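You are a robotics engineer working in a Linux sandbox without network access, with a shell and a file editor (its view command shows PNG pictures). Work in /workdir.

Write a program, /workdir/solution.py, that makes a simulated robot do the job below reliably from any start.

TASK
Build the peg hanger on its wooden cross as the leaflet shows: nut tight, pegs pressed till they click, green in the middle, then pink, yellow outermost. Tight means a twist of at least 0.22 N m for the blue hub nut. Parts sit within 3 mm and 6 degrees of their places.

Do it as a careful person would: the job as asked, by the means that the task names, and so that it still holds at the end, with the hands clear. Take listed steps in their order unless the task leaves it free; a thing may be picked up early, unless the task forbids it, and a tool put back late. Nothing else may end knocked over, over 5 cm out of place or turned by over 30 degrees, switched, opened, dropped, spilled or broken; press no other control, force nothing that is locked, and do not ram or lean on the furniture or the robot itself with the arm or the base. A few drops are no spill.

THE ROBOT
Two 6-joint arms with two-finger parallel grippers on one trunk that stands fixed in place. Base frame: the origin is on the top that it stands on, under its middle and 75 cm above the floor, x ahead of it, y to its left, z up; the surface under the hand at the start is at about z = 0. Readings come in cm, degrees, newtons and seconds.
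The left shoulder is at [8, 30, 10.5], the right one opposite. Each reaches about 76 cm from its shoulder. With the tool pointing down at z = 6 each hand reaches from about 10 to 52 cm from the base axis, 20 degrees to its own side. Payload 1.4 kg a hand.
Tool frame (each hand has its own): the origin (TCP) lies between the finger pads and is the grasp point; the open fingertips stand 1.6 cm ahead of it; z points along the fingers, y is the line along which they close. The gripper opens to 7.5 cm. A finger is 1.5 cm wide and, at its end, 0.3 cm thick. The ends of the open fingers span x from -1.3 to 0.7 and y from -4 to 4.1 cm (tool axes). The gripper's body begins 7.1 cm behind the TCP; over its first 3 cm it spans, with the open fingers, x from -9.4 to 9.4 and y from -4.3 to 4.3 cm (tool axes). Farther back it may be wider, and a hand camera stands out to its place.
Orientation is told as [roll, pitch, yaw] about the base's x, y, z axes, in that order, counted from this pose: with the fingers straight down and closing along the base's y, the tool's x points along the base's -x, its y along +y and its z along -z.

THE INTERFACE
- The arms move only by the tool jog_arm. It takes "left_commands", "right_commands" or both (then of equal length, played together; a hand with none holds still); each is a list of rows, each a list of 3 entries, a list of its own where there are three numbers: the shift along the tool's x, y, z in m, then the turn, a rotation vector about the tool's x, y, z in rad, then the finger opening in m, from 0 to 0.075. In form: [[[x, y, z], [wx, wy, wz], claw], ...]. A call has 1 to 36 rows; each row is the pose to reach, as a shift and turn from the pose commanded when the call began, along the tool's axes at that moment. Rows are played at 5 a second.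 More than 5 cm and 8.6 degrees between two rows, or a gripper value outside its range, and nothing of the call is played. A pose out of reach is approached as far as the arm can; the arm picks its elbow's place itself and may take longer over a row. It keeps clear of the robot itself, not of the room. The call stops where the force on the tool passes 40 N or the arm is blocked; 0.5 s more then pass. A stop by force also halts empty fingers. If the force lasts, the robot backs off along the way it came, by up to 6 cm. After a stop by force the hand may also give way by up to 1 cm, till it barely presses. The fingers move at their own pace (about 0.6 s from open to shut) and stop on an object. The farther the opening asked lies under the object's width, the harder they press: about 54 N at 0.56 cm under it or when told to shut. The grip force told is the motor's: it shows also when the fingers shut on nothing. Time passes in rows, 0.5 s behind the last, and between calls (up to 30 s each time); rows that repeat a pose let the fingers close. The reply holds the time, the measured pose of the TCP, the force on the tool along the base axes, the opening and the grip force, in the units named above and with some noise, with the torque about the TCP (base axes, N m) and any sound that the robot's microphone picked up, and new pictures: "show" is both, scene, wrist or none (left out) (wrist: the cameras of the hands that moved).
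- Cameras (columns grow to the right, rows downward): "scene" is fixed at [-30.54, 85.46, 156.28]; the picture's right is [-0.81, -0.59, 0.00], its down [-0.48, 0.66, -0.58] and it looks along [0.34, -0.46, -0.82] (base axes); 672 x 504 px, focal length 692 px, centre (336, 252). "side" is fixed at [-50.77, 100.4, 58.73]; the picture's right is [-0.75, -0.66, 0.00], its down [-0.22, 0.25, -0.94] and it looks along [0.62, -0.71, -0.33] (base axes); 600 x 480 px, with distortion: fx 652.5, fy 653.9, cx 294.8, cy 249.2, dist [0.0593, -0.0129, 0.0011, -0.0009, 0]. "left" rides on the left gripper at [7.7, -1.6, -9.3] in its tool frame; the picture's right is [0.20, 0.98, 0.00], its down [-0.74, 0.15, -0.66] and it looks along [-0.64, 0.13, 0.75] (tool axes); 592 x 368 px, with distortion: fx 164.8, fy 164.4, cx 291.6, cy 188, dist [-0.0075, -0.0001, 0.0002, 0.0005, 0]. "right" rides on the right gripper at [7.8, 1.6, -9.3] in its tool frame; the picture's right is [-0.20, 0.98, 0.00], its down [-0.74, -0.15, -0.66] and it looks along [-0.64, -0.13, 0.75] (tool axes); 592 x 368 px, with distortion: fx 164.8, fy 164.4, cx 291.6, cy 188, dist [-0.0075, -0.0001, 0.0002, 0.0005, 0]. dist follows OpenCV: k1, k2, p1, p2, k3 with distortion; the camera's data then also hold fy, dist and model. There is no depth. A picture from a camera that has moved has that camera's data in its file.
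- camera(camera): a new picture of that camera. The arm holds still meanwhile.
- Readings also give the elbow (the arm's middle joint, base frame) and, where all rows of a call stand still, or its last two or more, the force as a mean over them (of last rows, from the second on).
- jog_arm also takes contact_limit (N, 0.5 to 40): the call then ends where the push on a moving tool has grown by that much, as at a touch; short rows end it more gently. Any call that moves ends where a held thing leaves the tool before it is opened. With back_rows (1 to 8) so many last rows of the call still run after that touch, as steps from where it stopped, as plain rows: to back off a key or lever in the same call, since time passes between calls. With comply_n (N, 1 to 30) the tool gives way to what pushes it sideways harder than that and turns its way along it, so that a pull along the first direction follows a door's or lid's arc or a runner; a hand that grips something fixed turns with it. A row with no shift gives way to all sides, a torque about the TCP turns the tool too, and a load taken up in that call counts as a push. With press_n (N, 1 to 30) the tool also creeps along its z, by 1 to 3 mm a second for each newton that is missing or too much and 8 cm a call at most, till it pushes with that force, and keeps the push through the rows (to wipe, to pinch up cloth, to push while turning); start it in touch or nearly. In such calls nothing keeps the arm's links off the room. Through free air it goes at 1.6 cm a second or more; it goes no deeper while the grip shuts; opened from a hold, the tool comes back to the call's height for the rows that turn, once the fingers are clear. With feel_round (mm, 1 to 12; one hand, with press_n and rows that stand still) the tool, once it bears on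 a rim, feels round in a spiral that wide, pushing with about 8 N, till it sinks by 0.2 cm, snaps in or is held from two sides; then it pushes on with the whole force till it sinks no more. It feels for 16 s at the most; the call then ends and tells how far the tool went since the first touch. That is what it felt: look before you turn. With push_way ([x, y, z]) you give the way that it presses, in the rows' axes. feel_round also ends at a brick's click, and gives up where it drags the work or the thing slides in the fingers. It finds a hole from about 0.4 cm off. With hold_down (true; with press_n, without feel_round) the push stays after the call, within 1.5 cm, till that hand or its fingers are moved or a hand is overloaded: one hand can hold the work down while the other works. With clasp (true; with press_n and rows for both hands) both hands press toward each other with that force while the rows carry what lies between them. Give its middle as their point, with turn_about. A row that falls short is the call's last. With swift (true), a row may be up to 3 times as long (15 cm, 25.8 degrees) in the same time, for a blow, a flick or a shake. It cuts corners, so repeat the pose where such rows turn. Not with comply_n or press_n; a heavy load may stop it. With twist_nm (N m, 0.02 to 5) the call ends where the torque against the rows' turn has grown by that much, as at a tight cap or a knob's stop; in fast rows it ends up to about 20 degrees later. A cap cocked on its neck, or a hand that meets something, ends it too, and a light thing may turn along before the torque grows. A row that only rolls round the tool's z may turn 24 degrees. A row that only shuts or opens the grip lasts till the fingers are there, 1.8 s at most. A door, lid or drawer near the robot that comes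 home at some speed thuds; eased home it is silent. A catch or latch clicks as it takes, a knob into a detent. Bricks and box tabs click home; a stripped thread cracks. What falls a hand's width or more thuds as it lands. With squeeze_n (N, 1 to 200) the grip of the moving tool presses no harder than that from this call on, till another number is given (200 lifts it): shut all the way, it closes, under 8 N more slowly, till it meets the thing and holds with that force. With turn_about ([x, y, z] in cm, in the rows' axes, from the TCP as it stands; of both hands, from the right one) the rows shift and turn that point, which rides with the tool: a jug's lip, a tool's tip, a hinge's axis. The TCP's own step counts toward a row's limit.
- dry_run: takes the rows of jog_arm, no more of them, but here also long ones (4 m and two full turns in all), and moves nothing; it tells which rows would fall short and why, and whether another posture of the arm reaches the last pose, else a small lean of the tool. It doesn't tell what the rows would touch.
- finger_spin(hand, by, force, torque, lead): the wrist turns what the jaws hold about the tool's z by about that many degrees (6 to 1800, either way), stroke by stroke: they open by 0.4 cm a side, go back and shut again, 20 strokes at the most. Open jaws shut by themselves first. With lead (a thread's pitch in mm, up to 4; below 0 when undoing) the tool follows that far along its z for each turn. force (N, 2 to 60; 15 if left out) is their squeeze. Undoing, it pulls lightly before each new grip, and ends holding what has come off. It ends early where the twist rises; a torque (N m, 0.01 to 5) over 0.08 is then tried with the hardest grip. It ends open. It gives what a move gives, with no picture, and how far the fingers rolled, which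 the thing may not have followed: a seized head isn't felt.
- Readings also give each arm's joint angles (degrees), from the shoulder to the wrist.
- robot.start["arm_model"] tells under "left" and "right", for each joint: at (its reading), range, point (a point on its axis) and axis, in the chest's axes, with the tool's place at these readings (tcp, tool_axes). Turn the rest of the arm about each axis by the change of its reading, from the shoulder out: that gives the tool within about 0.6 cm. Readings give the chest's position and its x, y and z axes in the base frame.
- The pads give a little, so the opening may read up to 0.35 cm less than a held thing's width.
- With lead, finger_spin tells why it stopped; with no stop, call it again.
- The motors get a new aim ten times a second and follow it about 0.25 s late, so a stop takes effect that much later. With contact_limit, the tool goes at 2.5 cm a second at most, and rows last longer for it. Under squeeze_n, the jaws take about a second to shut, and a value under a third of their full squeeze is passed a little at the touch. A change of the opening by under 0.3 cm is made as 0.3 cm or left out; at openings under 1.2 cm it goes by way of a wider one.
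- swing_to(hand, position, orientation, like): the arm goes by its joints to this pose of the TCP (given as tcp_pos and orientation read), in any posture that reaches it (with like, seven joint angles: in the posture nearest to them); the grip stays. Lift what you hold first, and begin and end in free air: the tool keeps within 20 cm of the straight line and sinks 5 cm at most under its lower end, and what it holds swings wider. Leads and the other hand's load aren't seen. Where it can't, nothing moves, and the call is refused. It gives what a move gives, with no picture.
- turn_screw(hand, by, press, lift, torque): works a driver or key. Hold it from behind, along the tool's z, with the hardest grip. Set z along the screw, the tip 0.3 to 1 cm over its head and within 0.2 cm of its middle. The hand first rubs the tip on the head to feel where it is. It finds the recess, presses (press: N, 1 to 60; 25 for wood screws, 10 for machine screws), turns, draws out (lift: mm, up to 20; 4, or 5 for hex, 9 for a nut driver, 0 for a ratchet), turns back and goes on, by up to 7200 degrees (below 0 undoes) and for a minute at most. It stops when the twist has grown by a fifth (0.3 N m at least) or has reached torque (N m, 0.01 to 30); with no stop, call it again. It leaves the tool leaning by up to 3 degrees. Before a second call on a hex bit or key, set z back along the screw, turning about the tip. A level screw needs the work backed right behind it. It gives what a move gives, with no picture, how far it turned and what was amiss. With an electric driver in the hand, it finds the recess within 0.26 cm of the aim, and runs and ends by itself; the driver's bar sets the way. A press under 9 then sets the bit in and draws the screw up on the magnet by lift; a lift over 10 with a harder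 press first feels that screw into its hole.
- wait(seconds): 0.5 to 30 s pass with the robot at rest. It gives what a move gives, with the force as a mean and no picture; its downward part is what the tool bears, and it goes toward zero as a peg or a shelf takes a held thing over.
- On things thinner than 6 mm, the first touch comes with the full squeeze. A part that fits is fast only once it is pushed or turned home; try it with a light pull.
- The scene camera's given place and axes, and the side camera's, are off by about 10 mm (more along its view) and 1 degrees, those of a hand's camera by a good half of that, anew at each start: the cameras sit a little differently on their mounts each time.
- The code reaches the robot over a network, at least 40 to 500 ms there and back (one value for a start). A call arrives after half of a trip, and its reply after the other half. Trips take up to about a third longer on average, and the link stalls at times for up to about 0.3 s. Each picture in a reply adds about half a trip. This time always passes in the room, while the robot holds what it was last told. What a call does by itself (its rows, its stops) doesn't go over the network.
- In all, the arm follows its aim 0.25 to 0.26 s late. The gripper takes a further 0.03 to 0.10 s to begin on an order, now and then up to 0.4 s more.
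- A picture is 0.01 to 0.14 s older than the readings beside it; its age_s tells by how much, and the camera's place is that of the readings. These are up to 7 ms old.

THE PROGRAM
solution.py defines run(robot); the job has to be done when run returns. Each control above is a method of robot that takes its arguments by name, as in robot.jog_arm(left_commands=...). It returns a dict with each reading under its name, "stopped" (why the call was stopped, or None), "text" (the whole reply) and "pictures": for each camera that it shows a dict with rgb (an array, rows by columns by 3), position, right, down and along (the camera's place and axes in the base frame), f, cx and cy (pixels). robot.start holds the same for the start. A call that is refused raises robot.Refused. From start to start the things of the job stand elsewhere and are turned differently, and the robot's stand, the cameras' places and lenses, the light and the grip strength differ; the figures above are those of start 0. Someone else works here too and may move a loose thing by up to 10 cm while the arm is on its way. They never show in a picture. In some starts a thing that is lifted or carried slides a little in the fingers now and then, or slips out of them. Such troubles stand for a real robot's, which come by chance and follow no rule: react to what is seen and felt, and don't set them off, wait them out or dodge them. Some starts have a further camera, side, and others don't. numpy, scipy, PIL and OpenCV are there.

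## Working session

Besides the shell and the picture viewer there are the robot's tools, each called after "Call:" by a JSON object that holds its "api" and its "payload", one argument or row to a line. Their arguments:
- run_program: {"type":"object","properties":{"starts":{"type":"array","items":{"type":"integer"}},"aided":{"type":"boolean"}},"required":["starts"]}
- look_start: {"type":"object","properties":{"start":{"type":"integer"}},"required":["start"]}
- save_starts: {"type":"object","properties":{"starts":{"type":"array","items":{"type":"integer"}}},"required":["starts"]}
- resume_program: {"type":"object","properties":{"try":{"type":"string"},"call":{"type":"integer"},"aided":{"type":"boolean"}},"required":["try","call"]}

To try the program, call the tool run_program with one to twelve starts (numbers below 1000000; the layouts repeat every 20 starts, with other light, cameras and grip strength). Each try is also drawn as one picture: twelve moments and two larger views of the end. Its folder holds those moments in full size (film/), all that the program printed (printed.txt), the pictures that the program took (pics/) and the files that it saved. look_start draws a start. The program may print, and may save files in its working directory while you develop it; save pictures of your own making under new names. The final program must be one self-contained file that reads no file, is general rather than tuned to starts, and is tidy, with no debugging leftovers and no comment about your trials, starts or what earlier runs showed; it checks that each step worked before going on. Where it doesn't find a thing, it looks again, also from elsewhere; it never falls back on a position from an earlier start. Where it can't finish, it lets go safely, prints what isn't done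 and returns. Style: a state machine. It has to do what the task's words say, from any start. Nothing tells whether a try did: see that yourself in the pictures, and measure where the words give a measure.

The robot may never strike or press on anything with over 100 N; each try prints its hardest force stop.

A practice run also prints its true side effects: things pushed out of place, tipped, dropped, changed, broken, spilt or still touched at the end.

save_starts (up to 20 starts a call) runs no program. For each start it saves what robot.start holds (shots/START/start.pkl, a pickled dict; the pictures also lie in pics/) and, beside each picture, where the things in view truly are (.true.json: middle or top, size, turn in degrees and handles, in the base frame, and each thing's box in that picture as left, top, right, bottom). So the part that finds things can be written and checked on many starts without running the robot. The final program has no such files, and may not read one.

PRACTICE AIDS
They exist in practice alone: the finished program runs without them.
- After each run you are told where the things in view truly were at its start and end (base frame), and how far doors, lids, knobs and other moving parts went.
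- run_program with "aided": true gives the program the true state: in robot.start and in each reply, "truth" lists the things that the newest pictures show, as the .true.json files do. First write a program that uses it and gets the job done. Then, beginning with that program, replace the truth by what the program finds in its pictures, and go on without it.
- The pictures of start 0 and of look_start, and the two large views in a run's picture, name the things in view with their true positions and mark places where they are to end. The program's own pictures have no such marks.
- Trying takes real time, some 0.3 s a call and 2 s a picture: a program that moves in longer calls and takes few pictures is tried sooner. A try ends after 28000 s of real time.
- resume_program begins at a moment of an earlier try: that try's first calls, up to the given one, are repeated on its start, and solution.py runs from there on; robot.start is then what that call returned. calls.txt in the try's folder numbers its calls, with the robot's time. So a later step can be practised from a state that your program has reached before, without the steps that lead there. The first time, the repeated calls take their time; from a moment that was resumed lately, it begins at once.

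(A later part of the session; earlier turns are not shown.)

View /workdir/v/a.png

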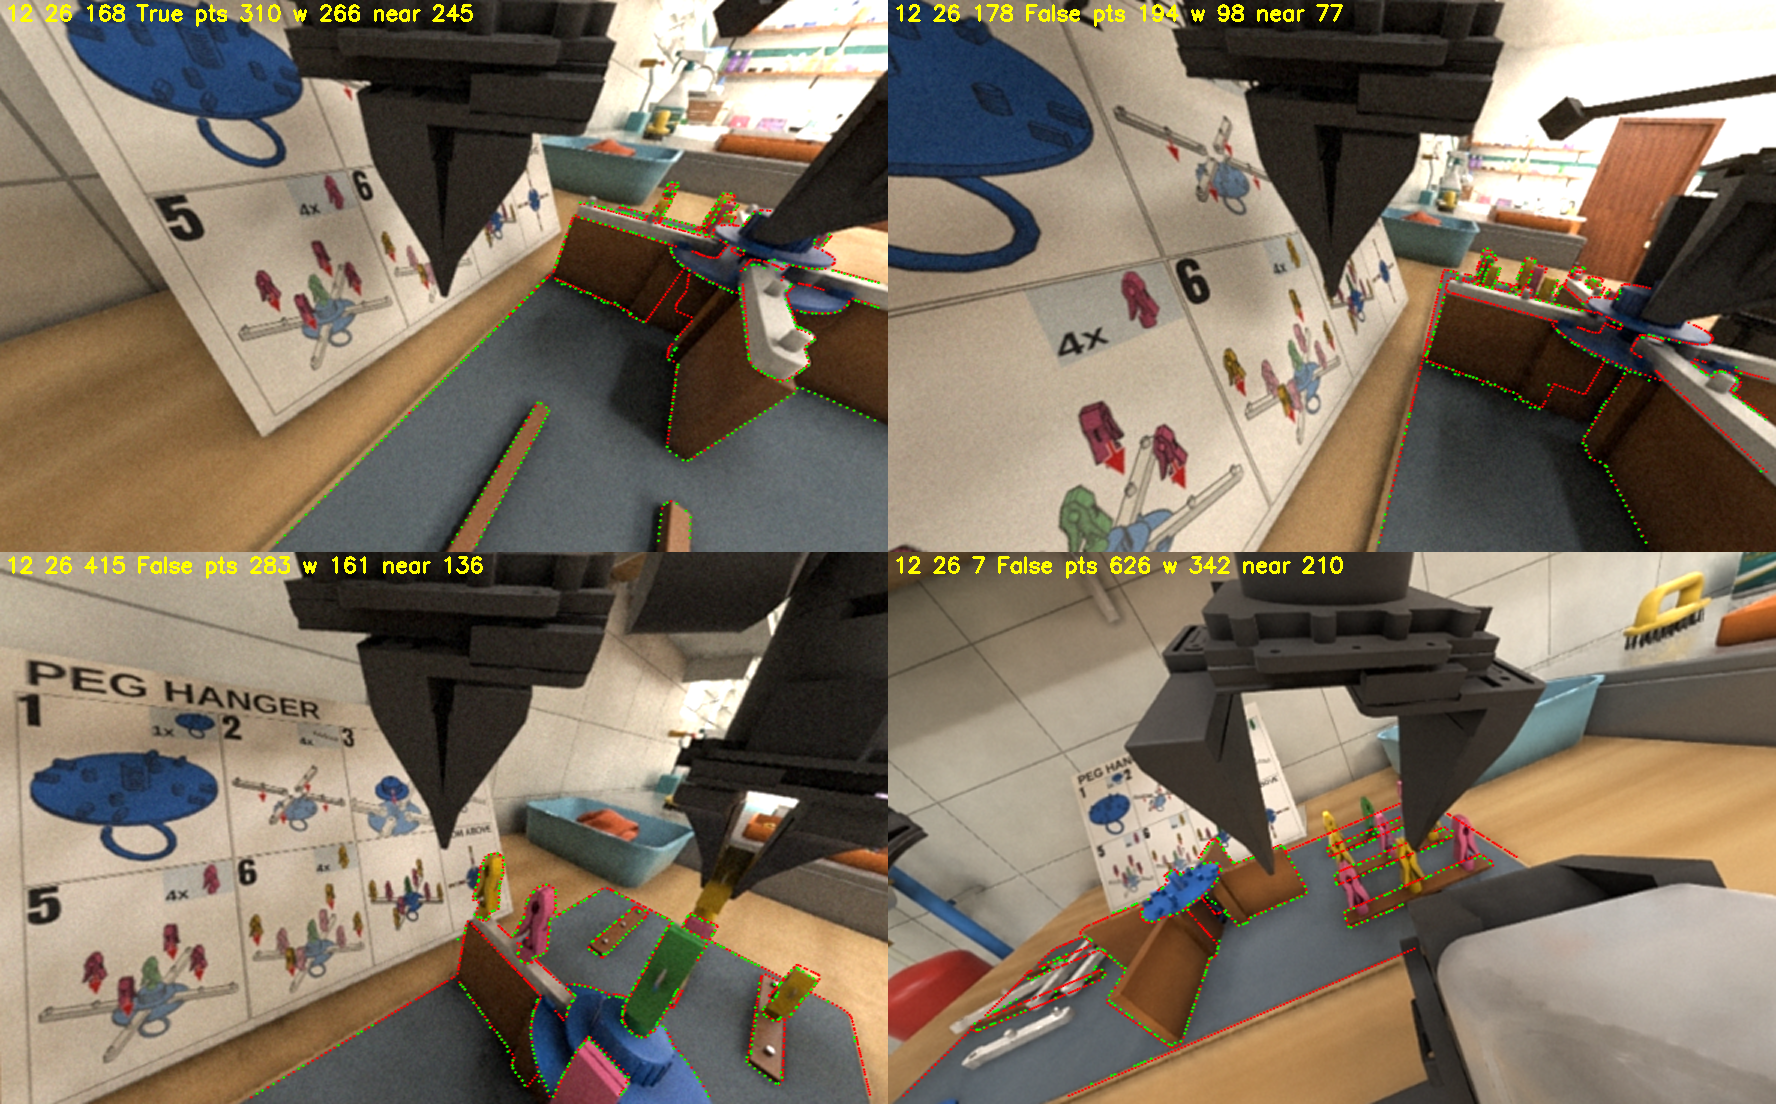

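```bash
cd /workdir && wc -l src/*.py && cat src/00_head.py src/10_geom.py src/15_models.py
```

```text
    15 src/00_head.py
   191 src/10_geom.py
    75 src/15_models.py
   122 src/20_kin.py
   148 src/25_kinds.py
   203 src/30_vision.py
   195 src/35_find.py
   348 src/40_hand.py
   149 src/45_cell.py
   120 src/50_plan.py
   448 src/60_build.py
  2014 total
"""Builds the peg hanger on its wooden cross.

Both hand cameras locate themselves by the board in every picture; the parts are found by
their colours and measured by their outlines. One hand works while the other one watches.
"""
import contextlib
import enum
import functools
import itertools
from dataclasses import dataclass

import cv2
import numpy as np
from scipy import ndimage, optimize
from scipy.spatial.transform import Rotation
# ---------------------------------------------------------------------------
# Poses (4 x 4 matrices, centimetres)
# ---------------------------------------------------------------------------
EX, EY, EZ = np.eye(3)
TOOL_DOWN = np.diag([-1.0, 1.0, -1.0])


def unit(v):
    return v / np.linalg.norm(v, axis=-1, keepdims=True)


def batches(rows, size):
    return (rows[k:k + size] for k in range(0, len(rows), size))


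def rot(axis, degrees):
    return Rotation.from_rotvec(unit(np.asarray(axis, float)) * np.radians(degrees)).as_matrix()


def pose(position=(0, 0, 0), turn=None):
    out = np.eye(4)
    out[:3, 3] = position
    if turn is not None:
        out[:3, :3] = turn
    return out


def inverse(a):
    return pose(-a[:3, :3].T @ a[:3, 3], a[:3, :3].T)


def apply(a, points):
    return np.asarray(points, float) @ a[:3, :3].T + a[:3, 3]


def from_twist(x):
    return pose(x[:3], Rotation.from_rotvec(x[3:]).as_matrix())


def to_twist(a):
    return np.r_[a[:3, 3], Rotation.from_matrix(a[:3, :3]).as_rotvec()]


def turned(a, point, axis, degrees):
    """A pose turned about an axis through a point, both in the outer frame."""
    return pose(point, rot(axis, degrees)) @ pose(-np.asarray(point, float)) @ a


def shifted(a, shift):
    """One pose, or a stack of them, moved along the outer frame's axes."""
    return pose(shift) @ a


def gap(a, b):
    """Distance (cm) and angle (degrees) between two poses."""
    x = to_twist(inverse(a) @ b)
    return np.linalg.norm(x[:3]), np.degrees(np.linalg.norm(x[3:]))


def angle(u, v):
    return np.degrees(np.arccos(np.clip(unit(u) @ unit(v), -1, 1)))


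def heading(v):
    return np.degrees(np.arctan2(v[1], v[0]))


def wrap(degrees):
    return (degrees + 180) % 360 - 180


def spread(cm, degrees):
    """Information matrix of a pose that is known this well along and about its own axes."""
    return np.diag(1 / np.r_[np.ones(3) * cm, np.ones(3) * np.radians(degrees)] ** 2)


# ---------------------------------------------------------------------------
# Shapes: unions of convex solids
# ---------------------------------------------------------------------------
TABLE, MAT, WOOD, BLUE, WHITE, PINK, YELLOW, GREEN, DARK, OTHER = range(10)


def loft(lower, upper, colour, traced=True):
    """Convex solid between two polygons; only traced solids lend their outline to a fit."""
    return np.asarray(lower, float), np.asarray(upper, float), colour, traced


def prism(outline, z0, z1, colour, traced=True):
    outline = np.asarray(outline, float)
    one = np.ones((len(outline), 1))
    return loft(np.hstack([outline, z0 * one]), np.hstack([outline, z1 * one]), colour, traced)


def box(x0, x1, y0, y1, z0, z1, colour, traced=True):
    return prism([(x0, y0), (x1, y0), (x1, y1), (x0, y1)], z0, z1, colour, traced)


def arc(x, y, radius, start=0, sweep=360, n=12):
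    a = np.radians(start + np.linspace(0, sweep, n, endpoint=sweep < 360))
    return np.c_[x + radius * np.cos(a), y + radius * np.sin(a)]


def rounded(x0, x1, y0, y1, r):
    return np.vstack([arc(x1 - r, y1 - r, r, 0, 90, 4), arc(x0 + r, y1 - r, r, 90, 90, 4),
                      arc(x0 + r, y0 + r, r, 180, 90, 4), arc(x1 - r, y0 + r, r, 270, 90, 4)])


def cylinder(radius, z0, z1, colour, x=0, n=12, traced=True):
    return prism(arc(x, 0, radius, n=n), z0, z1, colour, traced)


def moved(solid, a):
    return (apply(a, solid[0]), apply(a, solid[1])) + solid[2:]


class Shape:
    """Convex solids as planes (for rays) and as points along their edges."""

    def __init__(self, solids, spacing=0.2):
        corners, normals, offsets, first, edges = [], [], [], [], []
        for index, (lower, upper, _, traced) in enumerate(solids):
            n, v, f = len(lower), len(corners), len(normals)
            middle = (lower.mean(0) + upper.mean(0)) / 2
            faces = np.concatenate([[lower[[0, n // 3, 2 * n // 3]], upper[[0, n // 3, 2 * n // 3]]],
                                    np.stack([lower, np.roll(lower, -1, 0), upper], 1)])
            outward = unit(np.cross(faces[:, 1] - faces[:, 0], faces[:, 2] - faces[:, 0]))
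            outward *= np.sign((outward * (faces[:, 0] - middle)).sum(1))[:, None]
            normals += list(outward)
            offsets += list((outward * faces[:, 0]).sum(1))
            corners += list(lower) + list(upper)
            first.append(f)
            for k in range(n if traced else 0):
                j, side = (k + 1) % n, f + 2 + k
                edges += [(v + k, v + j, f, side, index), (v + n + k, v + n + j, f + 1, side, index),
                          (v + j, v + n + j, side, f + 2 + j, index)]
        self.corners, self.normals, self.offsets = np.array(corners), np.array(normals), np.array(offsets)
        self.first = np.array(first)
        self.colours = np.array([s[2] for s in solids])
        self.middle = (self.corners.min(0) + self.corners.max(0)) / 2
        self.radius = np.linalg.norm(self.corners - self.middle, axis=1).max()
        edges = np.array(edges, int).reshape(-1, 5)
        span = self.corners[edges[:, 1]] - self.corners[edges[:, 0]]
        counts = np.maximum(1, np.round(np.linalg.norm(span, axis=1) / spacing)).astype(int)
        self.edges = np.repeat(edges, counts, axis=0)
        self.share = np.concatenate([(np.arange(c) + 0.5) / c for c in counts] or [np.zeros(0)])
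        span = np.repeat(span, counts, axis=0)
        self.points = self.corners[self.edges[:, 0]] + self.share[:, None] * span
        self.tangents = unit(span)

    def cast(self, origin, rays):
        """Distance along each unit ray to the first solid (inf for a miss), and that solid."""
        distance, solid = np.full(len(rays), np.inf), np.zeros(len(rays), int)
        to_middle = self.middle - origin
        along = rays @ to_middle
        near = np.flatnonzero(to_middle @ to_middle - np.maximum(along, 0) ** 2 < self.radius ** 2)
        for some in batches(near, 3000):
            slope = (rays[some] @ self.normals.T).astype(np.float32)
            slope[slope == 0] = 1e-9
            t = (self.offsets - self.normals @ origin).astype(np.float32) / slope
            enter = np.maximum.reduceat(np.where(slope < 0, t, -np.inf), self.first, axis=1)
            leave = np.minimum.reduceat(np.where(slope > 0, t, np.inf), self.first, axis=1)
            enter[(enter >= leave) | (enter <= 0)] = np.inf
            distance[some], solid[some] = enter.min(1), enter.argmin(1)
        return distance, solid


def block(x0, x1, y0, y1, z0, z1, place=np.eye(4), corner=0):
    """A box to keep clear of: pose, half sizes and the radius of its upright corners."""
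    middle = (x0 + x1) / 2, (y0 + y1) / 2, (z0 + z1) / 2
    return place @ pose(middle), (x1 - middle[0], y1 - middle[1], z1 - middle[2], corner)


def drum(radius, z0, z1, x=0):
    return block(x - radius, x + radius, -radius, radius, z0, z1, corner=radius)


class Obstacles:
    def __init__(self, blocks):
        back = np.array([inverse(place) for place, _ in blocks], np.float32)
        sizes = np.array([size for _, size in blocks], np.float32).T
        self.axes, self.shifts = back[:, :3, :3].transpose(1, 2, 0), back[:, :3, 3].T[:, None]
        self.corners = sizes[3]
        self.cores = (sizes[:3] - np.outer((1, 1, 0), self.corners)).astype(np.float32)[:, None]

    def distance(self, points):
        """Distance of each point from the nearest block; 0 inside one."""
        flat, out = points.reshape(-1, 3).astype(np.float32), []
        for some in batches(flat, 1000):
            x, y, z = np.maximum(np.abs(some @ self.axes + self.shifts) - self.cores, 0)
            out.append((np.maximum(np.sqrt(x * x + y * y) - self.corners, 0) ** 2 + z * z).min(1))
        return np.sqrt(np.concatenate(out)).reshape(points.shape[:-1])
# ---------------------------------------------------------------------------
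# The kit and its surroundings. The board's frame is the program's world:
# origin on the table under the hub, x toward the leaflet, z up.
# ---------------------------------------------------------------------------
MAT_TOP, HUB_TOP, BOLT_TOP, PIN_RADIUS, STUD = 0.8, 8.3, 10.6, 2.4, 0.9
BAR_WIDTH, BAR_TOP, ARM_STUDS = 1.2, 1.1, {PINK: 4.4, YELLOW: 9.4}
NUT_WIDTH, FLANGE_WIDTH, NUT_TOP, PITCH = 3.4, 5.8, 2.1, 0.2
PEG_THICKNESS, PEG_HEAD_WIDTH = 1.3, 1.55
QUARTERS = [pose(turn=rot(EZ, 90 * k)) for k in range(4)]
ON_EDGE = pose(turn=rot(EX, 90))

RACKS = [(x - 0.87, x + 0.87, -32.97, -17.03, MAT_TOP, 1.38) for x in (-7.5, -0.5, 6.5)]
RAILS = [(x - 0.36, x + 0.36, 16.04, 33.47, MAT_TOP, 1.7) for x in (0, 7)]
FIN, POST = (4.7, 12.77, -0.47, 0.47, MAT_TOP, 8.27), (3.2, 4.67, -1.16, 1.16, MAT_TOP, 7.8)
LUGS = [(3.5, 4.4, y, y + 0.3, HUB_TOP, 8.9) for y in (-1.05, 0.75)]
BOARD = Shape([prism(rounded(-13.09, 13.09, -35.6, 35.6, 1.0), 0.76, 0.77, MAT)]
              + [moved(box(*size, WOOD), q) for q in QUARTERS for size in (FIN, POST)]
              + [box(*size, WOOD) for size in RACKS + RAILS], 0.3)
ROOM = Shape([box(-28, 38, -58, 48, -1, 0, TABLE, False), box(8, 38, -68.5, -37.2, 0, 11, OTHER, False),
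              loft([(17, -24.7, 0), (36, -24.7, 0), (36, 17.7, 0), (17, 17.7, 0)],
                   [(34, -24.7, 29), (36, -24.7, 29), (36, 17.7, 29), (34, 17.7, 29)], OTHER, False)])
GROUND = [block(-60, 60, -90, 90, -5, 0), block(-13.5, 13.5, -36, 36, -1, MAT_TOP)]
FURNITURE = ([block(38, 60, -90, 90, 0, 90), block(8, 38, -68.5, -37.2, 0, 11), drum(4.7, 0, HUB_TOP),
              block(0, 15, -24.7, 17.7, 0, 33.6, pose((17, 0, 0), rot(EY, 30.4)))]
             + [block(*size, q) for q in QUARTERS for size in [FIN] + LUGS]
             + [block(*size) for size in RACKS + RAILS])

MAST = [drum(6.5, 0, 12), block(-40, 2.5, -3, 3, 0, 90)]  # in the robot's frame

# An arm's frame lies under its eye, x along the bar; nut and peg stand on their origins.
HUB = Shape([cylinder(4.6, 7.93, 8.31, BLUE, n=36), cylinder(0.65, HUB_TOP, 10.58, BLUE, n=8)]
            + [moved(box(*size, BLUE, False), q) for q in QUARTERS for size in LUGS], 0.2)
ARM = Shape([cylinder(0.78, 0.04, 1.13, WHITE, n=16),
             prism(np.vstack([[(0, 0.58), (0, -0.58)], arc(9.75, 0, 0.58, -90, 180, 7)]), 0.04, 1.08, WHITE)]
            + [cylinder(0.29, 1.08, 1.97, WHITE, x, 8) for x in ARM_STUDS.values()], 0.12)
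NUT = Shape([cylinder(2.9, 0.04, 0.34, BLUE, n=28), cylinder(1.66, 0.34, 2.05, BLUE, n=20),
             cylinder(0.28, 2.05, 2.99, BLUE, n=8)], 0.15)
PEG_OUTLINES = [[(-0.34, 6.21), (-0.77, 4.82), (-0.63, 3.62), (0.63, 3.62), (0.77, 4.82), (0.34, 6.21)]] + [
    [(side * 0.63, 3.62), (side * 1.08, 1.34), (side * 0.85, 1.31), (0, 3.62)] for side in (1, -1)]
PEGS = {c: Shape([cylinder(0.6, 0.01, 1.27, c), box(-0.12, 0.12, -0.3, 0.3, 1.27, 3.3, c, False)]
                 + [moved(prism(outline, -0.63, 0.63, c), ON_EDGE) for outline in PEG_OUTLINES], 0.12)
        for c in (GREEN, PINK, YELLOW)}

# Cross-sections of a finger in the tool's frame: z, x from and to, y from and to beyond the pad.
FINGER = np.array([(1.6, -0.48, 0.7, 0, 0.2), (0.7, -1.38, 0.7, 0, 0.4), (-0.5, -2.31, 0.7, 0.02, 0.54),
                   (-3.0, -4.59, 0.75, 0.19, 1.45), (-5.0, -6.19, 0.8, 0.28, 2.27),
                   (-6.1, -7.0, 0.8, 0.35, 2.35)])
LINKS = [Shape([solid]) for solid in (
    cylinder(3.9, -11, 0, OTHER, traced=False),
    moved(prism(rounded(-3.1, 3.1, -3.1, 30, 3), -3.6, 3.6, OTHER, False), ON_EDGE),
    box(-10, 4, -4, 4, -4, 28, OTHER, False), box(-4, 4, -4, 4, -4, 11, OTHER, False))]


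@functools.lru_cache(32)
def gripper_shape(width):
    solids = [box(-9, 0.8, -5.2, 5.2, -20, -5.9, DARK, False)]
    for side in (1, -1):
        rings = [[(x, side * (width / 2 + y), z) for x, y in ((x0, y0), (x1, y0), (x1, y1), (x0, y1))]
                 for z, x0, x1, y0, y1 in FINGER]
        solids += [loft(rings[k], rings[k + 1], DARK, k < 4) for k in range(5)]
    return Shape(solids, 0.1)


@functools.lru_cache(32)
def gripper_balls(width):
    """Balls (x, y, z, radius in the tool's frame) that cover fingers, body and wrist."""
    balls = []
    for z in (1.5, 0.9, 0.2, -0.6, -1.5, -2.5, -3.7, -5.0):
        x0, x1, y0, y1 = (np.interp(-z, -FINGER[:, 0], FINGER[:, k]) for k in range(1, 5))
        r = (y1 - y0) / 2
        for x in np.linspace(x0 + r, x1 - r, 2 + int((x1 - x0) / (0.7 + 2 * r))):
            balls += [(x, side * (width / 2 + y0 + r), z, r) for side in (1, -1)]
    reach = max(3.4, width / 2 + 1.2)
    balls += [(x, y, -7.6, 1.9) for x in np.linspace(-7.8, -0.7, 4) for y in np.linspace(-reach, reach, 4)]
    return np.array(balls + [(-CRANK, 0, z, 3.8) for z in (-11.0, -14.0, -17.0)])
```

```bash
cd /workdir && cat src/25_kinds.py src/30_vision.py
```

```text
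# ---------------------------------------------------------------------------
# Kinds of parts: how they look, how they can be held, and where they belong
# ---------------------------------------------------------------------------
DEEP, SHALLOW, TIPS = (-0.4, 0, 0.4), (-0.05, 0, 1.15), (0.1, 0, 1.45)


def pinch(point, yaw, tilt, pad):
    """Tool pose, tilted about its closing axis, that has its own point `pad` at `point`."""
    return pose(point, rot(EZ, yaw) @ rot(EY, tilt) @ TOOL_DOWN) @ pose(-np.array(pad, float))


@dataclass(eq=False)
class Kind:
    """What the program knows of one kind of part. Everything is given in the part's frame."""
    name: str
    colour: int
    shape: Shape
    hull: list          # blocks that cover it
    balls: list = ()    # the same as balls, for when it is carried
    core: list = ()     # points that show its colour from every side
    axis: tuple = (0, 0, 1)  # its long axis
    rests: list = ()    # turns in which it tends to lie, the upright one first
    likes: list = ()    # moves after which it covers much the same pixels
    topples: list = ()  # (cost, turn) in which it may be let go on the mat to come upright
    pinches: list = ()  # (cost, point, turn of the closing axis from y, pad, width, good for seating)
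    yaws: list = (0,)   # turns about its z after which it is the same
    entry: float = STUD  # how far above its seat it meets the pin, bolt or stud
    force: float = 0    # with which it is pressed home (N)

    def middle(self):
        return np.mean(self.core, 0)

    def ups(self):
        """The directions that may point up when it lies at rest."""
        return np.array([rot(EZ, yaw) @ rest[2] for rest in self.rests for yaw in self.yaws])

    def restfulness(self, place):
        """1 for a pose that lies flat on one of its rests, less for one that leans."""
        return (self.ups @ place[2, :3]).max()

    def grasps(self):
        """Costs, tool poses, widths and fitness for seating of all grasps with room for the fingers."""
        found, hull = [], Obstacles(self.hull)
        for cost, point, axis, pad, width, proper in self.pinches:
            tools = np.array([pose(point, axis) @ pinch((0, 0, 0), yaw, tilt, pad)
                              for yaw in (0, 180) for tilt in range(-180, 180, 4)])
            balls = gripper_balls(width + 0.2)
            centres = balls[:, :3] @ tools[:, :3, :3].transpose(0, 2, 1) + tools[:, None, :3, 3]
            tools = tools[(hull.distance(centres) > balls[:, 3] + 0.08).all(1)]
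            found += [(cost, tool, width, proper) for yaw in self.yaws if yaw < 180
                      for tool in pose(turn=rot(EZ, yaw)) @ tools]
        return [np.array(column) for column in zip(*found)]


HUB_KIND = Kind('hub', BLUE, HUB, [drum(0.7, HUB_TOP, BOLT_TOP)])
ARM_KIND = Kind(
    'white arm', WHITE, ARM,
    hull=[drum(0.8, 0, BAR_TOP), block(0, 10.35, -0.6, 0.6, 0, BAR_TOP)]
    + [drum(0.3, BAR_TOP, BAR_TOP + STUD, x) for x in ARM_STUDS.values()],
    balls=[(x, 0, 0.8, 0.9) for x in np.linspace(0, 9.7, 9)],
    core=[(x, 0, 0.55) for x in np.linspace(0.6, 10, 14)] + [(-0.55, 0, 0.55), (0, 0.5, 0.55), (0, -0.5, 0.55)],
    axis=(1, 0, 0), rests=[rot(EX, roll) for roll in (0, 90, -90, 140, -140)],
    likes=[turned(turned(pose(), (0, 0, 0.55), EX, roll), (4.75, 0, 0), EZ, yaw)
           for yaw in (0, 180) for roll in (0, 90, -90, 180)],
    topples=[(cost, rot(EX, side * roll)) for side in (1, -1)
             for cost, roll in ((0, 0), (2, 20), (3, 30), (4, 36), (30, 110), (30, 124))],
    pinches=[(abs(x - 3.4) / 2 + extra, (x, 0, 0.6), np.eye(3), pad, BAR_WIDTH, True)
             for x in (3.4, 4.6, 6.0, 7.4) for extra, pad in ((0, SHALLOW), (0.8, TIPS))]
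    + [(abs(x - 6.4) / 4 + extra, (x, 0, BAR_TOP / 2), rot(EX, 90), pad, BAR_TOP, False)
       for x in (2.4, 6.4, 7.2) for extra, pad in ((1, SHALLOW), (1.8, TIPS))],
    force=8)
NUT_KIND = Kind(
    'blue nut', BLUE, NUT,
    hull=[drum(2.9, 0, 0.35), drum(1.7, 0.35, NUT_TOP), drum(0.3, NUT_TOP, NUT_TOP + STUD)],
    balls=[(x, y, 0.3, 0.6) for x, y in arc(0, 0, 2.4)] + [(0, 0, 1.5, 1.8)],
    core=[(x, y, z) for r, z, n in ((2.6, 0.17, 14), (1.4, 1.8, 8)) for x, y in arc(0, 0, r, n=n)],
    rests=[rot(EX, tilt) for tilt in (0, 125, 146)],
    likes=[turned(pose(), (0, 0, 0.6), EX, roll) for roll in (0, 180)],
    topples=[(0, np.eye(3))] + [(tilt / 10, rot((x, y, 0), tilt)) for tilt in (25, 40, 55) for x, y in arc(0, 0, 1)],
    pinches=[(0, (0, 0, 1.25), np.eye(3), SHALLOW, NUT_WIDTH, True),
             (0.8, (0, 0, 1.45), np.eye(3), SHALLOW, NUT_WIDTH, True),
             (2, (0, 0, 0.17), np.eye(3), SHALLOW, FLANGE_WIDTH, False)],
    yaws=range(0, 360, 20), entry=0.1, force=3)
PEG_KINDS = {colour: Kind(
    name, colour, PEGS[colour],
    hull=[drum(0.6, 0, 1.3)] + [block(-x, x, -0.65, 0.65, z0, z1) for x, z0, z1 in (
        (1.08, 1.3, 2.3), (0.9, 2.3, 3), (0.77, 3, 5.4), (0.6, 5.4, 6.2))],
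    balls=[(0, 0, z, 0.9) for z in np.linspace(0.7, 5.5, 6)],
    core=[(0, 0, z) for z in (0.3, 0.9, 3.3, 3.9, 5.4, 5.9)]
    + [(side * x, 0, z) for side in (1, -1) for x, z in ((0.85, 1.7), (0.55, 2.6), (0.55, 4.7))],
    rests=[np.eye(3), rot(EX, 90), rot(EY, 95)],
    likes=[turned(pose(turn=rot(EZ, yaw)), (0, 0, 3.1), EY, flip) for yaw in (0, 45, 90, 135) for flip in (0, 180)],
    topples=[(0, np.eye(3))],
    pinches=[(abs(z - 3.8) / 2 + extra, (0, 0, z), np.eye(3), pad, PEG_THICKNESS, True)
             for z in (3.8, 4.5, 5.2, 5.7) for extra, pad in ((0, DEEP), (1.5, SHALLOW), (2.5, TIPS))]
    + [(extra, (0, 0, z), rot(EZ, 90), pad, PEG_HEAD_WIDTH, False)
       for z in (4.2, 4.8) for extra, pad in ((2, SHALLOW), (2.5, TIPS))],
    yaws=(0, 180), force=22) for colour, name in ((GREEN, 'green peg'), (PINK, 'pink peg'), (YELLOW, 'yellow peg'))}


@dataclass(eq=False)
class Part:
    kind: Kind
    place: np.ndarray


@dataclass(eq=False)
class Seat:
    """Where a part belongs, as a pose on the part that sits on the parent seat."""
    kind: Kind
    parent: 'Seat'
    local: np.ndarray
    part: Part = None
    failures: int = 0

    def place(self):
        return self.parent.part.place @ self.local


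def leaflet(hub):
    """The seats in the leaflet's order: arms, nut, green peg, pink pegs, yellow pegs."""
    arms = [Seat(ARM_KIND, hub, QUARTERS[k] @ pose((PIN_RADIUS, 0, HUB_TOP))) for k in (0, 1, 3, 2)]
    nut = Seat(NUT_KIND, hub, pose((0, 0, BOLT_TOP - NUT_KIND.entry)))
    green = Seat(PEG_KINDS[GREEN], nut, pose((0, 0, NUT_TOP), rot(EZ, 90)))
    return arms + [nut, green] + [Seat(PEG_KINDS[colour], arm, pose((ARM_STUDS[colour], 0, BAR_TOP)))
                                  for colour in (PINK, YELLOW) for arm in arms]


def nearest_alike(kind, place, known):
    """`place` with that one of the part's like yaws which is nearest to a known pose."""
    return min((place @ pose(turn=rot(EZ, yaw)) for yaw in kind.yaws), key=lambda like: gap(like, known)[1])


def sits(place, seat):
    """Whether a part at this pose is down on its seat."""
    off = inverse(seat.place()) @ nearest_alike(seat.kind, place, seat.place())
    shift, turn = gap(off, pose())
    if seat.kind is NUT_KIND:
        shift, turn = np.hypot(*off[:2, 3]) + max(off[2, 3], 0), angle(off[:3, 2], EZ)
    return shift < 0.3 and turn < 6 and (seat.kind is not ARM_KIND or angle(off[:3, 2], EZ) < 2.5)


def headroom(part, tool):
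    """How far the tool has to rise for its finger tips to be above a part."""
    return apply(part.place, part.kind.shape.corners)[:, 2].max() - apply(tool, [(0.7, 0, 1.6), (-0.5, 0, 1.6)])[:, 2].min()
# ---------------------------------------------------------------------------
# Vision: outlines of known shapes are matched to colour edges
# ---------------------------------------------------------------------------
# Per colour: mean and deviation of log(R/G), log(B/G) and log brightness.
COLOUR_MEAN = np.array([
    [0.23, -0.39, 4.72], [-0.06, 0.03, 4.38], [0.41, -0.46, 4.18], [-0.62, 0.50, 4.40],
    [0.04, -0.07, 5.00], [0.73, 0.21, 4.50], [0.26, -1.55, 4.45], [-0.72, -0.72, 4.05],
    [0.08, -0.10, 3.80]])
COLOUR_DEV = np.array([
    [0.05, 0.07, 0.30], [0.05, 0.05, 0.30], [0.08, 0.14, 0.50], [0.22, 0.12, 0.45],
    [0.04, 0.05, 0.38], [0.18, 0.14, 0.40], [0.08, 0.42, 0.40], [0.22, 0.22, 0.35],
    [0.06, 0.07, 0.33]])


def tint(rgb):
    log = np.log(rgb + 6.0)
    return np.stack([log[..., 0] - log[..., 1], log[..., 2] - log[..., 1],
                     np.log(rgb.mean(-1) + 6.0)], -1)


def sample(image, pixels):
    flat = pixels.reshape(-1, pixels.shape[-2], 2).astype(np.float32)
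    out = cv2.remap(image, flat[..., 0], flat[..., 1], cv2.INTER_LINEAR, borderMode=cv2.BORDER_REPLICATE)
    return out.reshape(pixels.shape[:-1] + image.shape[2:])


def trace(bodies, origin, rays):
    """Distance, colour and index of the body, a (shape, pose), that each ray meets first."""
    depth = np.full(len(rays), np.inf)
    colour, owner = np.full(len(rays), OTHER), np.full(len(rays), -1)
    for index, (shape, place) in enumerate(bodies):
        distance, solid = shape.cast(apply(inverse(place), origin), rays @ place[:3, :3])
        nearer = distance < depth
        depth[nearer], colour[nearer], owner[nearer] = distance[nearer], shape.colours[solid[nearer]], index
    return depth, colour, owner


class Picture:
    """An undistorted picture. `pose` is the camera's, in whatever frame the bodies are given."""

    def __init__(self, data, balance=None):
        self.focal = np.array([data['f'], data.get('fy', data['f'])])
        self.centre = np.array([data['cx'], data['cy']])
        rgb = np.asarray(data['rgb'], np.float32)
        self.size = np.array(rgb.shape[1::-1])
        if data.get('dist') is not None:
            k = np.array([[self.focal[0], 0, self.centre[0]], [0, self.focal[1], self.centre[1]], [0, 0, 1]])
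            maps = cv2.initUndistortRectifyMap(k, np.asarray(data['dist'], float), None, k,
                                               rgb.shape[1::-1], cv2.CV_32FC1)
            rgb = cv2.remap(rgb, *maps, cv2.INTER_CUBIC, borderMode=cv2.BORDER_REPLICATE).clip(0, 255)
        self.rgb = rgb
        axes = np.array([data['right'], data['down'], data['along']]).T
        self.told = pose(data['position'], Rotation.from_matrix(axes).as_matrix())
        self.pose, self.located, self.hands = self.told, False, []
        self.balance = np.zeros(3) if balance is None else balance

    def project(self, seen):
        """Pixels of points that are given in the camera's frame."""
        return seen[..., :2] / np.maximum(seen[..., 2:], 1e-3) * self.focal + self.centre

    def pixels(self, points):
        return self.project(apply(inverse(self.pose), points))

    def rays(self, pixels):
        flat = (pixels - self.centre) / self.focal
        return unit(np.concatenate([flat, np.ones_like(flat[..., :1])], -1)) @ self.pose[:3, :3].T

    def inside(self, pixels, margin=0):
        return ((pixels >= margin) & (pixels <= self.size - 1 - margin)).all(-1)

    def on_level(self, pixels, height):
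        """Where the rays through these pixels meet a level plane."""
        rays, origin = self.rays(pixels), self.pose[:3, 3]
        return origin + rays * ((height - origin[2]) / np.minimum(rays[..., 2:], -1e-3))

    def chances(self, rgb):
        """Chance of each colour class (the last: none of them) for these RGB values."""
        z = (tint(rgb)[..., None, :] - self.balance - COLOUR_MEAN) / COLOUR_DEV
        like = (1 + (z * z).sum(-1) / 8) ** -5.5 / COLOUR_DEV.prod(1) ** 0.5
        like = np.concatenate([like, np.full_like(like[..., :1], 0.02)], -1)
        return like / like.sum(-1, keepdims=True)

    def chance_map(self, step=1):
        """The same for every `step`-th pixel of the slightly smoothed picture."""
        rgb = cv2.GaussianBlur(self.rgb, None, 0.4 + 0.3 * step)[::step, ::step]
        return np.concatenate([self.chances(rows).astype(np.float32) for rows in np.array_split(rgb, 16)])

    def render(self, bodies, pixels):
        return trace(bodies, self.pose[:3, 3], self.rays(pixels))

    def marks(self, bodies, step):
        """A grid of pixels with the point, colour and body that the model shows at each."""
        pixels = np.stack(np.meshgrid(*(np.arange(step / 2, n, step) for n in self.size)), -1).reshape(-1, 2)
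        depth, colour, owner = self.render(bodies, pixels)
        hit = owner >= 0
        return pixels[hit], self.pose[:3, 3] + self.rays(pixels[hit]) * depth[hit, None], colour[hit], owner[hit]

    def rebalance(self, bodies):
        """Take the colour cast and exposure from where mat and table should show."""
        pixels, _, colour, _ = self.marks(bodies, 12)
        off = tint(sample(self.rgb, pixels)) - COLOUR_MEAN[np.minimum(colour, DARK)]
        casts = [np.median(off[colour == c], 0) for c in (MAT, TABLE) if (colour == c).sum() > 25]
        if casts:
            self.balance = np.clip(np.mean(casts, 0), (-0.15, -0.2, -0.6), (0.15, 0.2, 0.6))

    def outline(self, bodies, index, spacing):
        """Visible outline of one body: edge point numbers, pixels, outward normals, both colours."""
        shape, place = bodies[index]
        to_camera = inverse(self.pose) @ place
        facing = shape.normals @ inverse(to_camera)[:3, 3] > shape.offsets
        ids = np.flatnonzero(facing[shape.edges[:, 2]] != facing[shape.edges[:, 3]])
        seen = apply(to_camera, shape.points[ids])
        pixels = self.project(seen)
        keep = np.flatnonzero((seen[:, 2] > 1.5) & self.inside(pixels, 4))
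        cells = np.c_[pixels[keep] // spacing, shape.edges[ids[keep], 4]].astype(int) @ [1, 1000, 1000000]
        keep = keep[np.unique(cells, return_index=True)[1]]
        ids, seen, pixels = ids[keep], seen[keep], pixels[keep]
        along = self.project(seen + 0.01 * shape.tangents[ids] @ to_camera[:3, :3].T) - pixels
        normals = unit(np.c_[along[:, 1], -along[:, 0]] + 1e-12)
        behind = np.where(facing[shape.edges[ids, 2]], shape.edges[ids, 3], shape.edges[ids, 2])
        front = shape.edges[ids, 2] + shape.edges[ids, 3] - behind
        outward = (shape.normals[front] + shape.normals[behind]) @ to_camera[:3, :3].T
        grazing = unit(np.cross(seen, shape.tangents[ids] @ to_camera[:3, :3].T))
        grazing *= np.sign((grazing * outward).sum(1))[:, None]
        normals *= np.sign(((self.project(seen + 0.01 * grazing) - pixels) * normals).sum(1))[:, None]
        probes = pixels[:, None] + np.array([-2.0, -0.4, 0.4, 2.2])[:, None] * normals[:, None]
        depth, colour, owner = (a.reshape(-1, 4) for a in self.render(bodies, probes.reshape(-1, 2)))
        range_ = np.linalg.norm(seen, axis=1)
        own = shape.colours[shape.edges[ids, 4]]
        keep = ((owner[:, 1] == index) & (colour[:, 0] == own) & (colour[:, 1] == own)
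                & (colour[:, 2] != own) & (colour[:, 3] == colour[:, 2]) & (depth[:, 2] > range_ - 0.6)
                & (depth[:, 1] > range_ - 2.0) & ((own != WHITE) | (colour[:, 2] != OTHER)))
        return ids[keep], pixels[keep], normals[keep], own[keep], colour[keep, 2]

    def match(self, bodies, index, reach, spacing=4):
        """Seek each outline point's edge within `reach` pixels. Weight 0 marks a miss."""
        ids, pixels, normals, inner, outer = self.outline(bodies, index, spacing)
        count = len(ids)
        if not count:
            return ids, pixels, normals, np.zeros(0)
        half = int(np.ceil(reach * 2))
        steps = np.arange(-half - 5, half + 6) / 2
        line = pixels[:, None] + steps[:, None] * normals[:, None]
        side = normals[:, None, ::-1] * [1, -1]
        rgb = sum(sample(self.rgb, line + k * side) for k in (-1, 0, 1)) / 3
        rgb = ndimage.uniform_filter1d(rgb, 3, axis=1, mode='nearest'), rgb
        chance, rows = self.chances(rgb[0]), np.arange(count)
        is_inner = chance[rows, :, inner]
        is_outer = np.where((outer == OTHER)[:, None], 1 - is_inner, chance[rows, :, outer])
        before, after = slice(1, -9), slice(9, -1)
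        score = (np.maximum(is_inner[:, before] - is_inner[:, after], 0)
                 * (0.25 + 0.75 * np.maximum(is_outer[:, after] - is_outer[:, before], 0)))
        jump = np.linalg.norm(rgb[0][:, 7:-3] - rgb[0][:, 3:-7], axis=2)
        best = (score * np.sqrt(jump) * (1 - 0.4 * (steps[5:-5] / max(reach, 3)) ** 2)).argmax(1)
        window = rgb[1][rows[:, None], best[:, None] + np.arange(11)]
        contrast = np.linalg.norm(window[:, :2].mean(1) - window[:, -2:].mean(1), axis=1)
        light = (window + 12) ** 1.4
        a, b = light[:, :2].mean(1, keepdims=True), light[:, -2:].mean(1, keepdims=True)
        cover = ((light[:, 2:9] - b) * (a - b)).sum(2) / (((a - b) ** 2).sum(2) + 1)
        offset = steps[5 + best] + 0.5 * cover.clip(-0.15, 1.15).sum(1) - 1.75
        weight = np.where(score[rows, best] > 0.12, np.minimum(score[rows, best] * 2, 1), 0)
        return ids, pixels + offset[:, None] * normals, normals, weight * np.minimum(contrast / 20, 1)


class Fit:
    """Pose of a rigid group of bodies that best explains the pictures.

    views: (picture, the other bodies in it). The prior is `place`, known as well as `info`
    says about the axes of `frame`. The first `traced` bodies of the group are matched.
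    """

    def __init__(self, views, group, place, info, frame=None, reaches=(8, 4, 2.5), traced=1,
                 spacing=3, start=None):
        frame = place if frame is None else frame
        rest = inverse(frame) @ place
        x = np.zeros(6) if start is None else to_twist(inverse(frame) @ start @ inverse(rest))
        for reach in reaches:
            now, found = frame @ from_twist(x) @ rest, []
            for picture, others in views:
                bodies = [(shape, now @ local) for shape, local in group] + others
                parts = [picture.match(bodies, k, reach, spacing) for k in range(traced)]
                points = np.vstack([apply(rest @ group[k][1], group[k][0].points[part[0]])
                                    for k, part in enumerate(parts)])
                found.append((picture, points, *(np.concatenate([p[j] for p in parts]) for j in (1, 2, 3))))
            for scale in np.geomspace(max(reach / 2, 0.7), max(reach / 8, 0.45), 5):
                miss, slope, weight = (np.concatenate(a) for a in zip(*(self._misses(frame, x, *f) for f in found)))
                trust = weight / (1 + (miss / scale) ** 2) ** 1.5 / max(scale, 0.8) ** 2
                self.info = info + slope.T @ (slope * trust[:, None])
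                x = x - np.linalg.solve(self.info, slope.T @ (trust * miss) + info @ x)
        self.place = from_twist(to_twist(frame @ from_twist(x) @ rest))
        self.hits = int(((weight > 0.1) & (np.abs(miss) < 1.0)).sum())
        self.count, self.support = len(miss), self.hits / max(len(miss), 1)
        self.score = ((weight > 0.1) * np.exp(-(miss / 2) ** 2)).sum() / (self.count + 15)
        self.good = self.support > 0.5 and self.hits > 15

    @staticmethod
    def _misses(frame, x, picture, points, pixels, normals, weight):
        to_camera = inverse(picture.pose) @ frame
        turned = points @ from_twist(x)[:3, :3].T
        seen = apply(to_camera, turned + x[:3])
        scaled = normals * picture.focal / seen[:, 2:]
        pull = np.c_[scaled, -(scaled * seen[:, :2]).sum(1) / seen[:, 2]] @ to_camera[:3, :3]
        return ((picture.project(seen) - pixels) * normals).sum(1), np.hstack([pull, np.cross(turned, pull)]), weight
```

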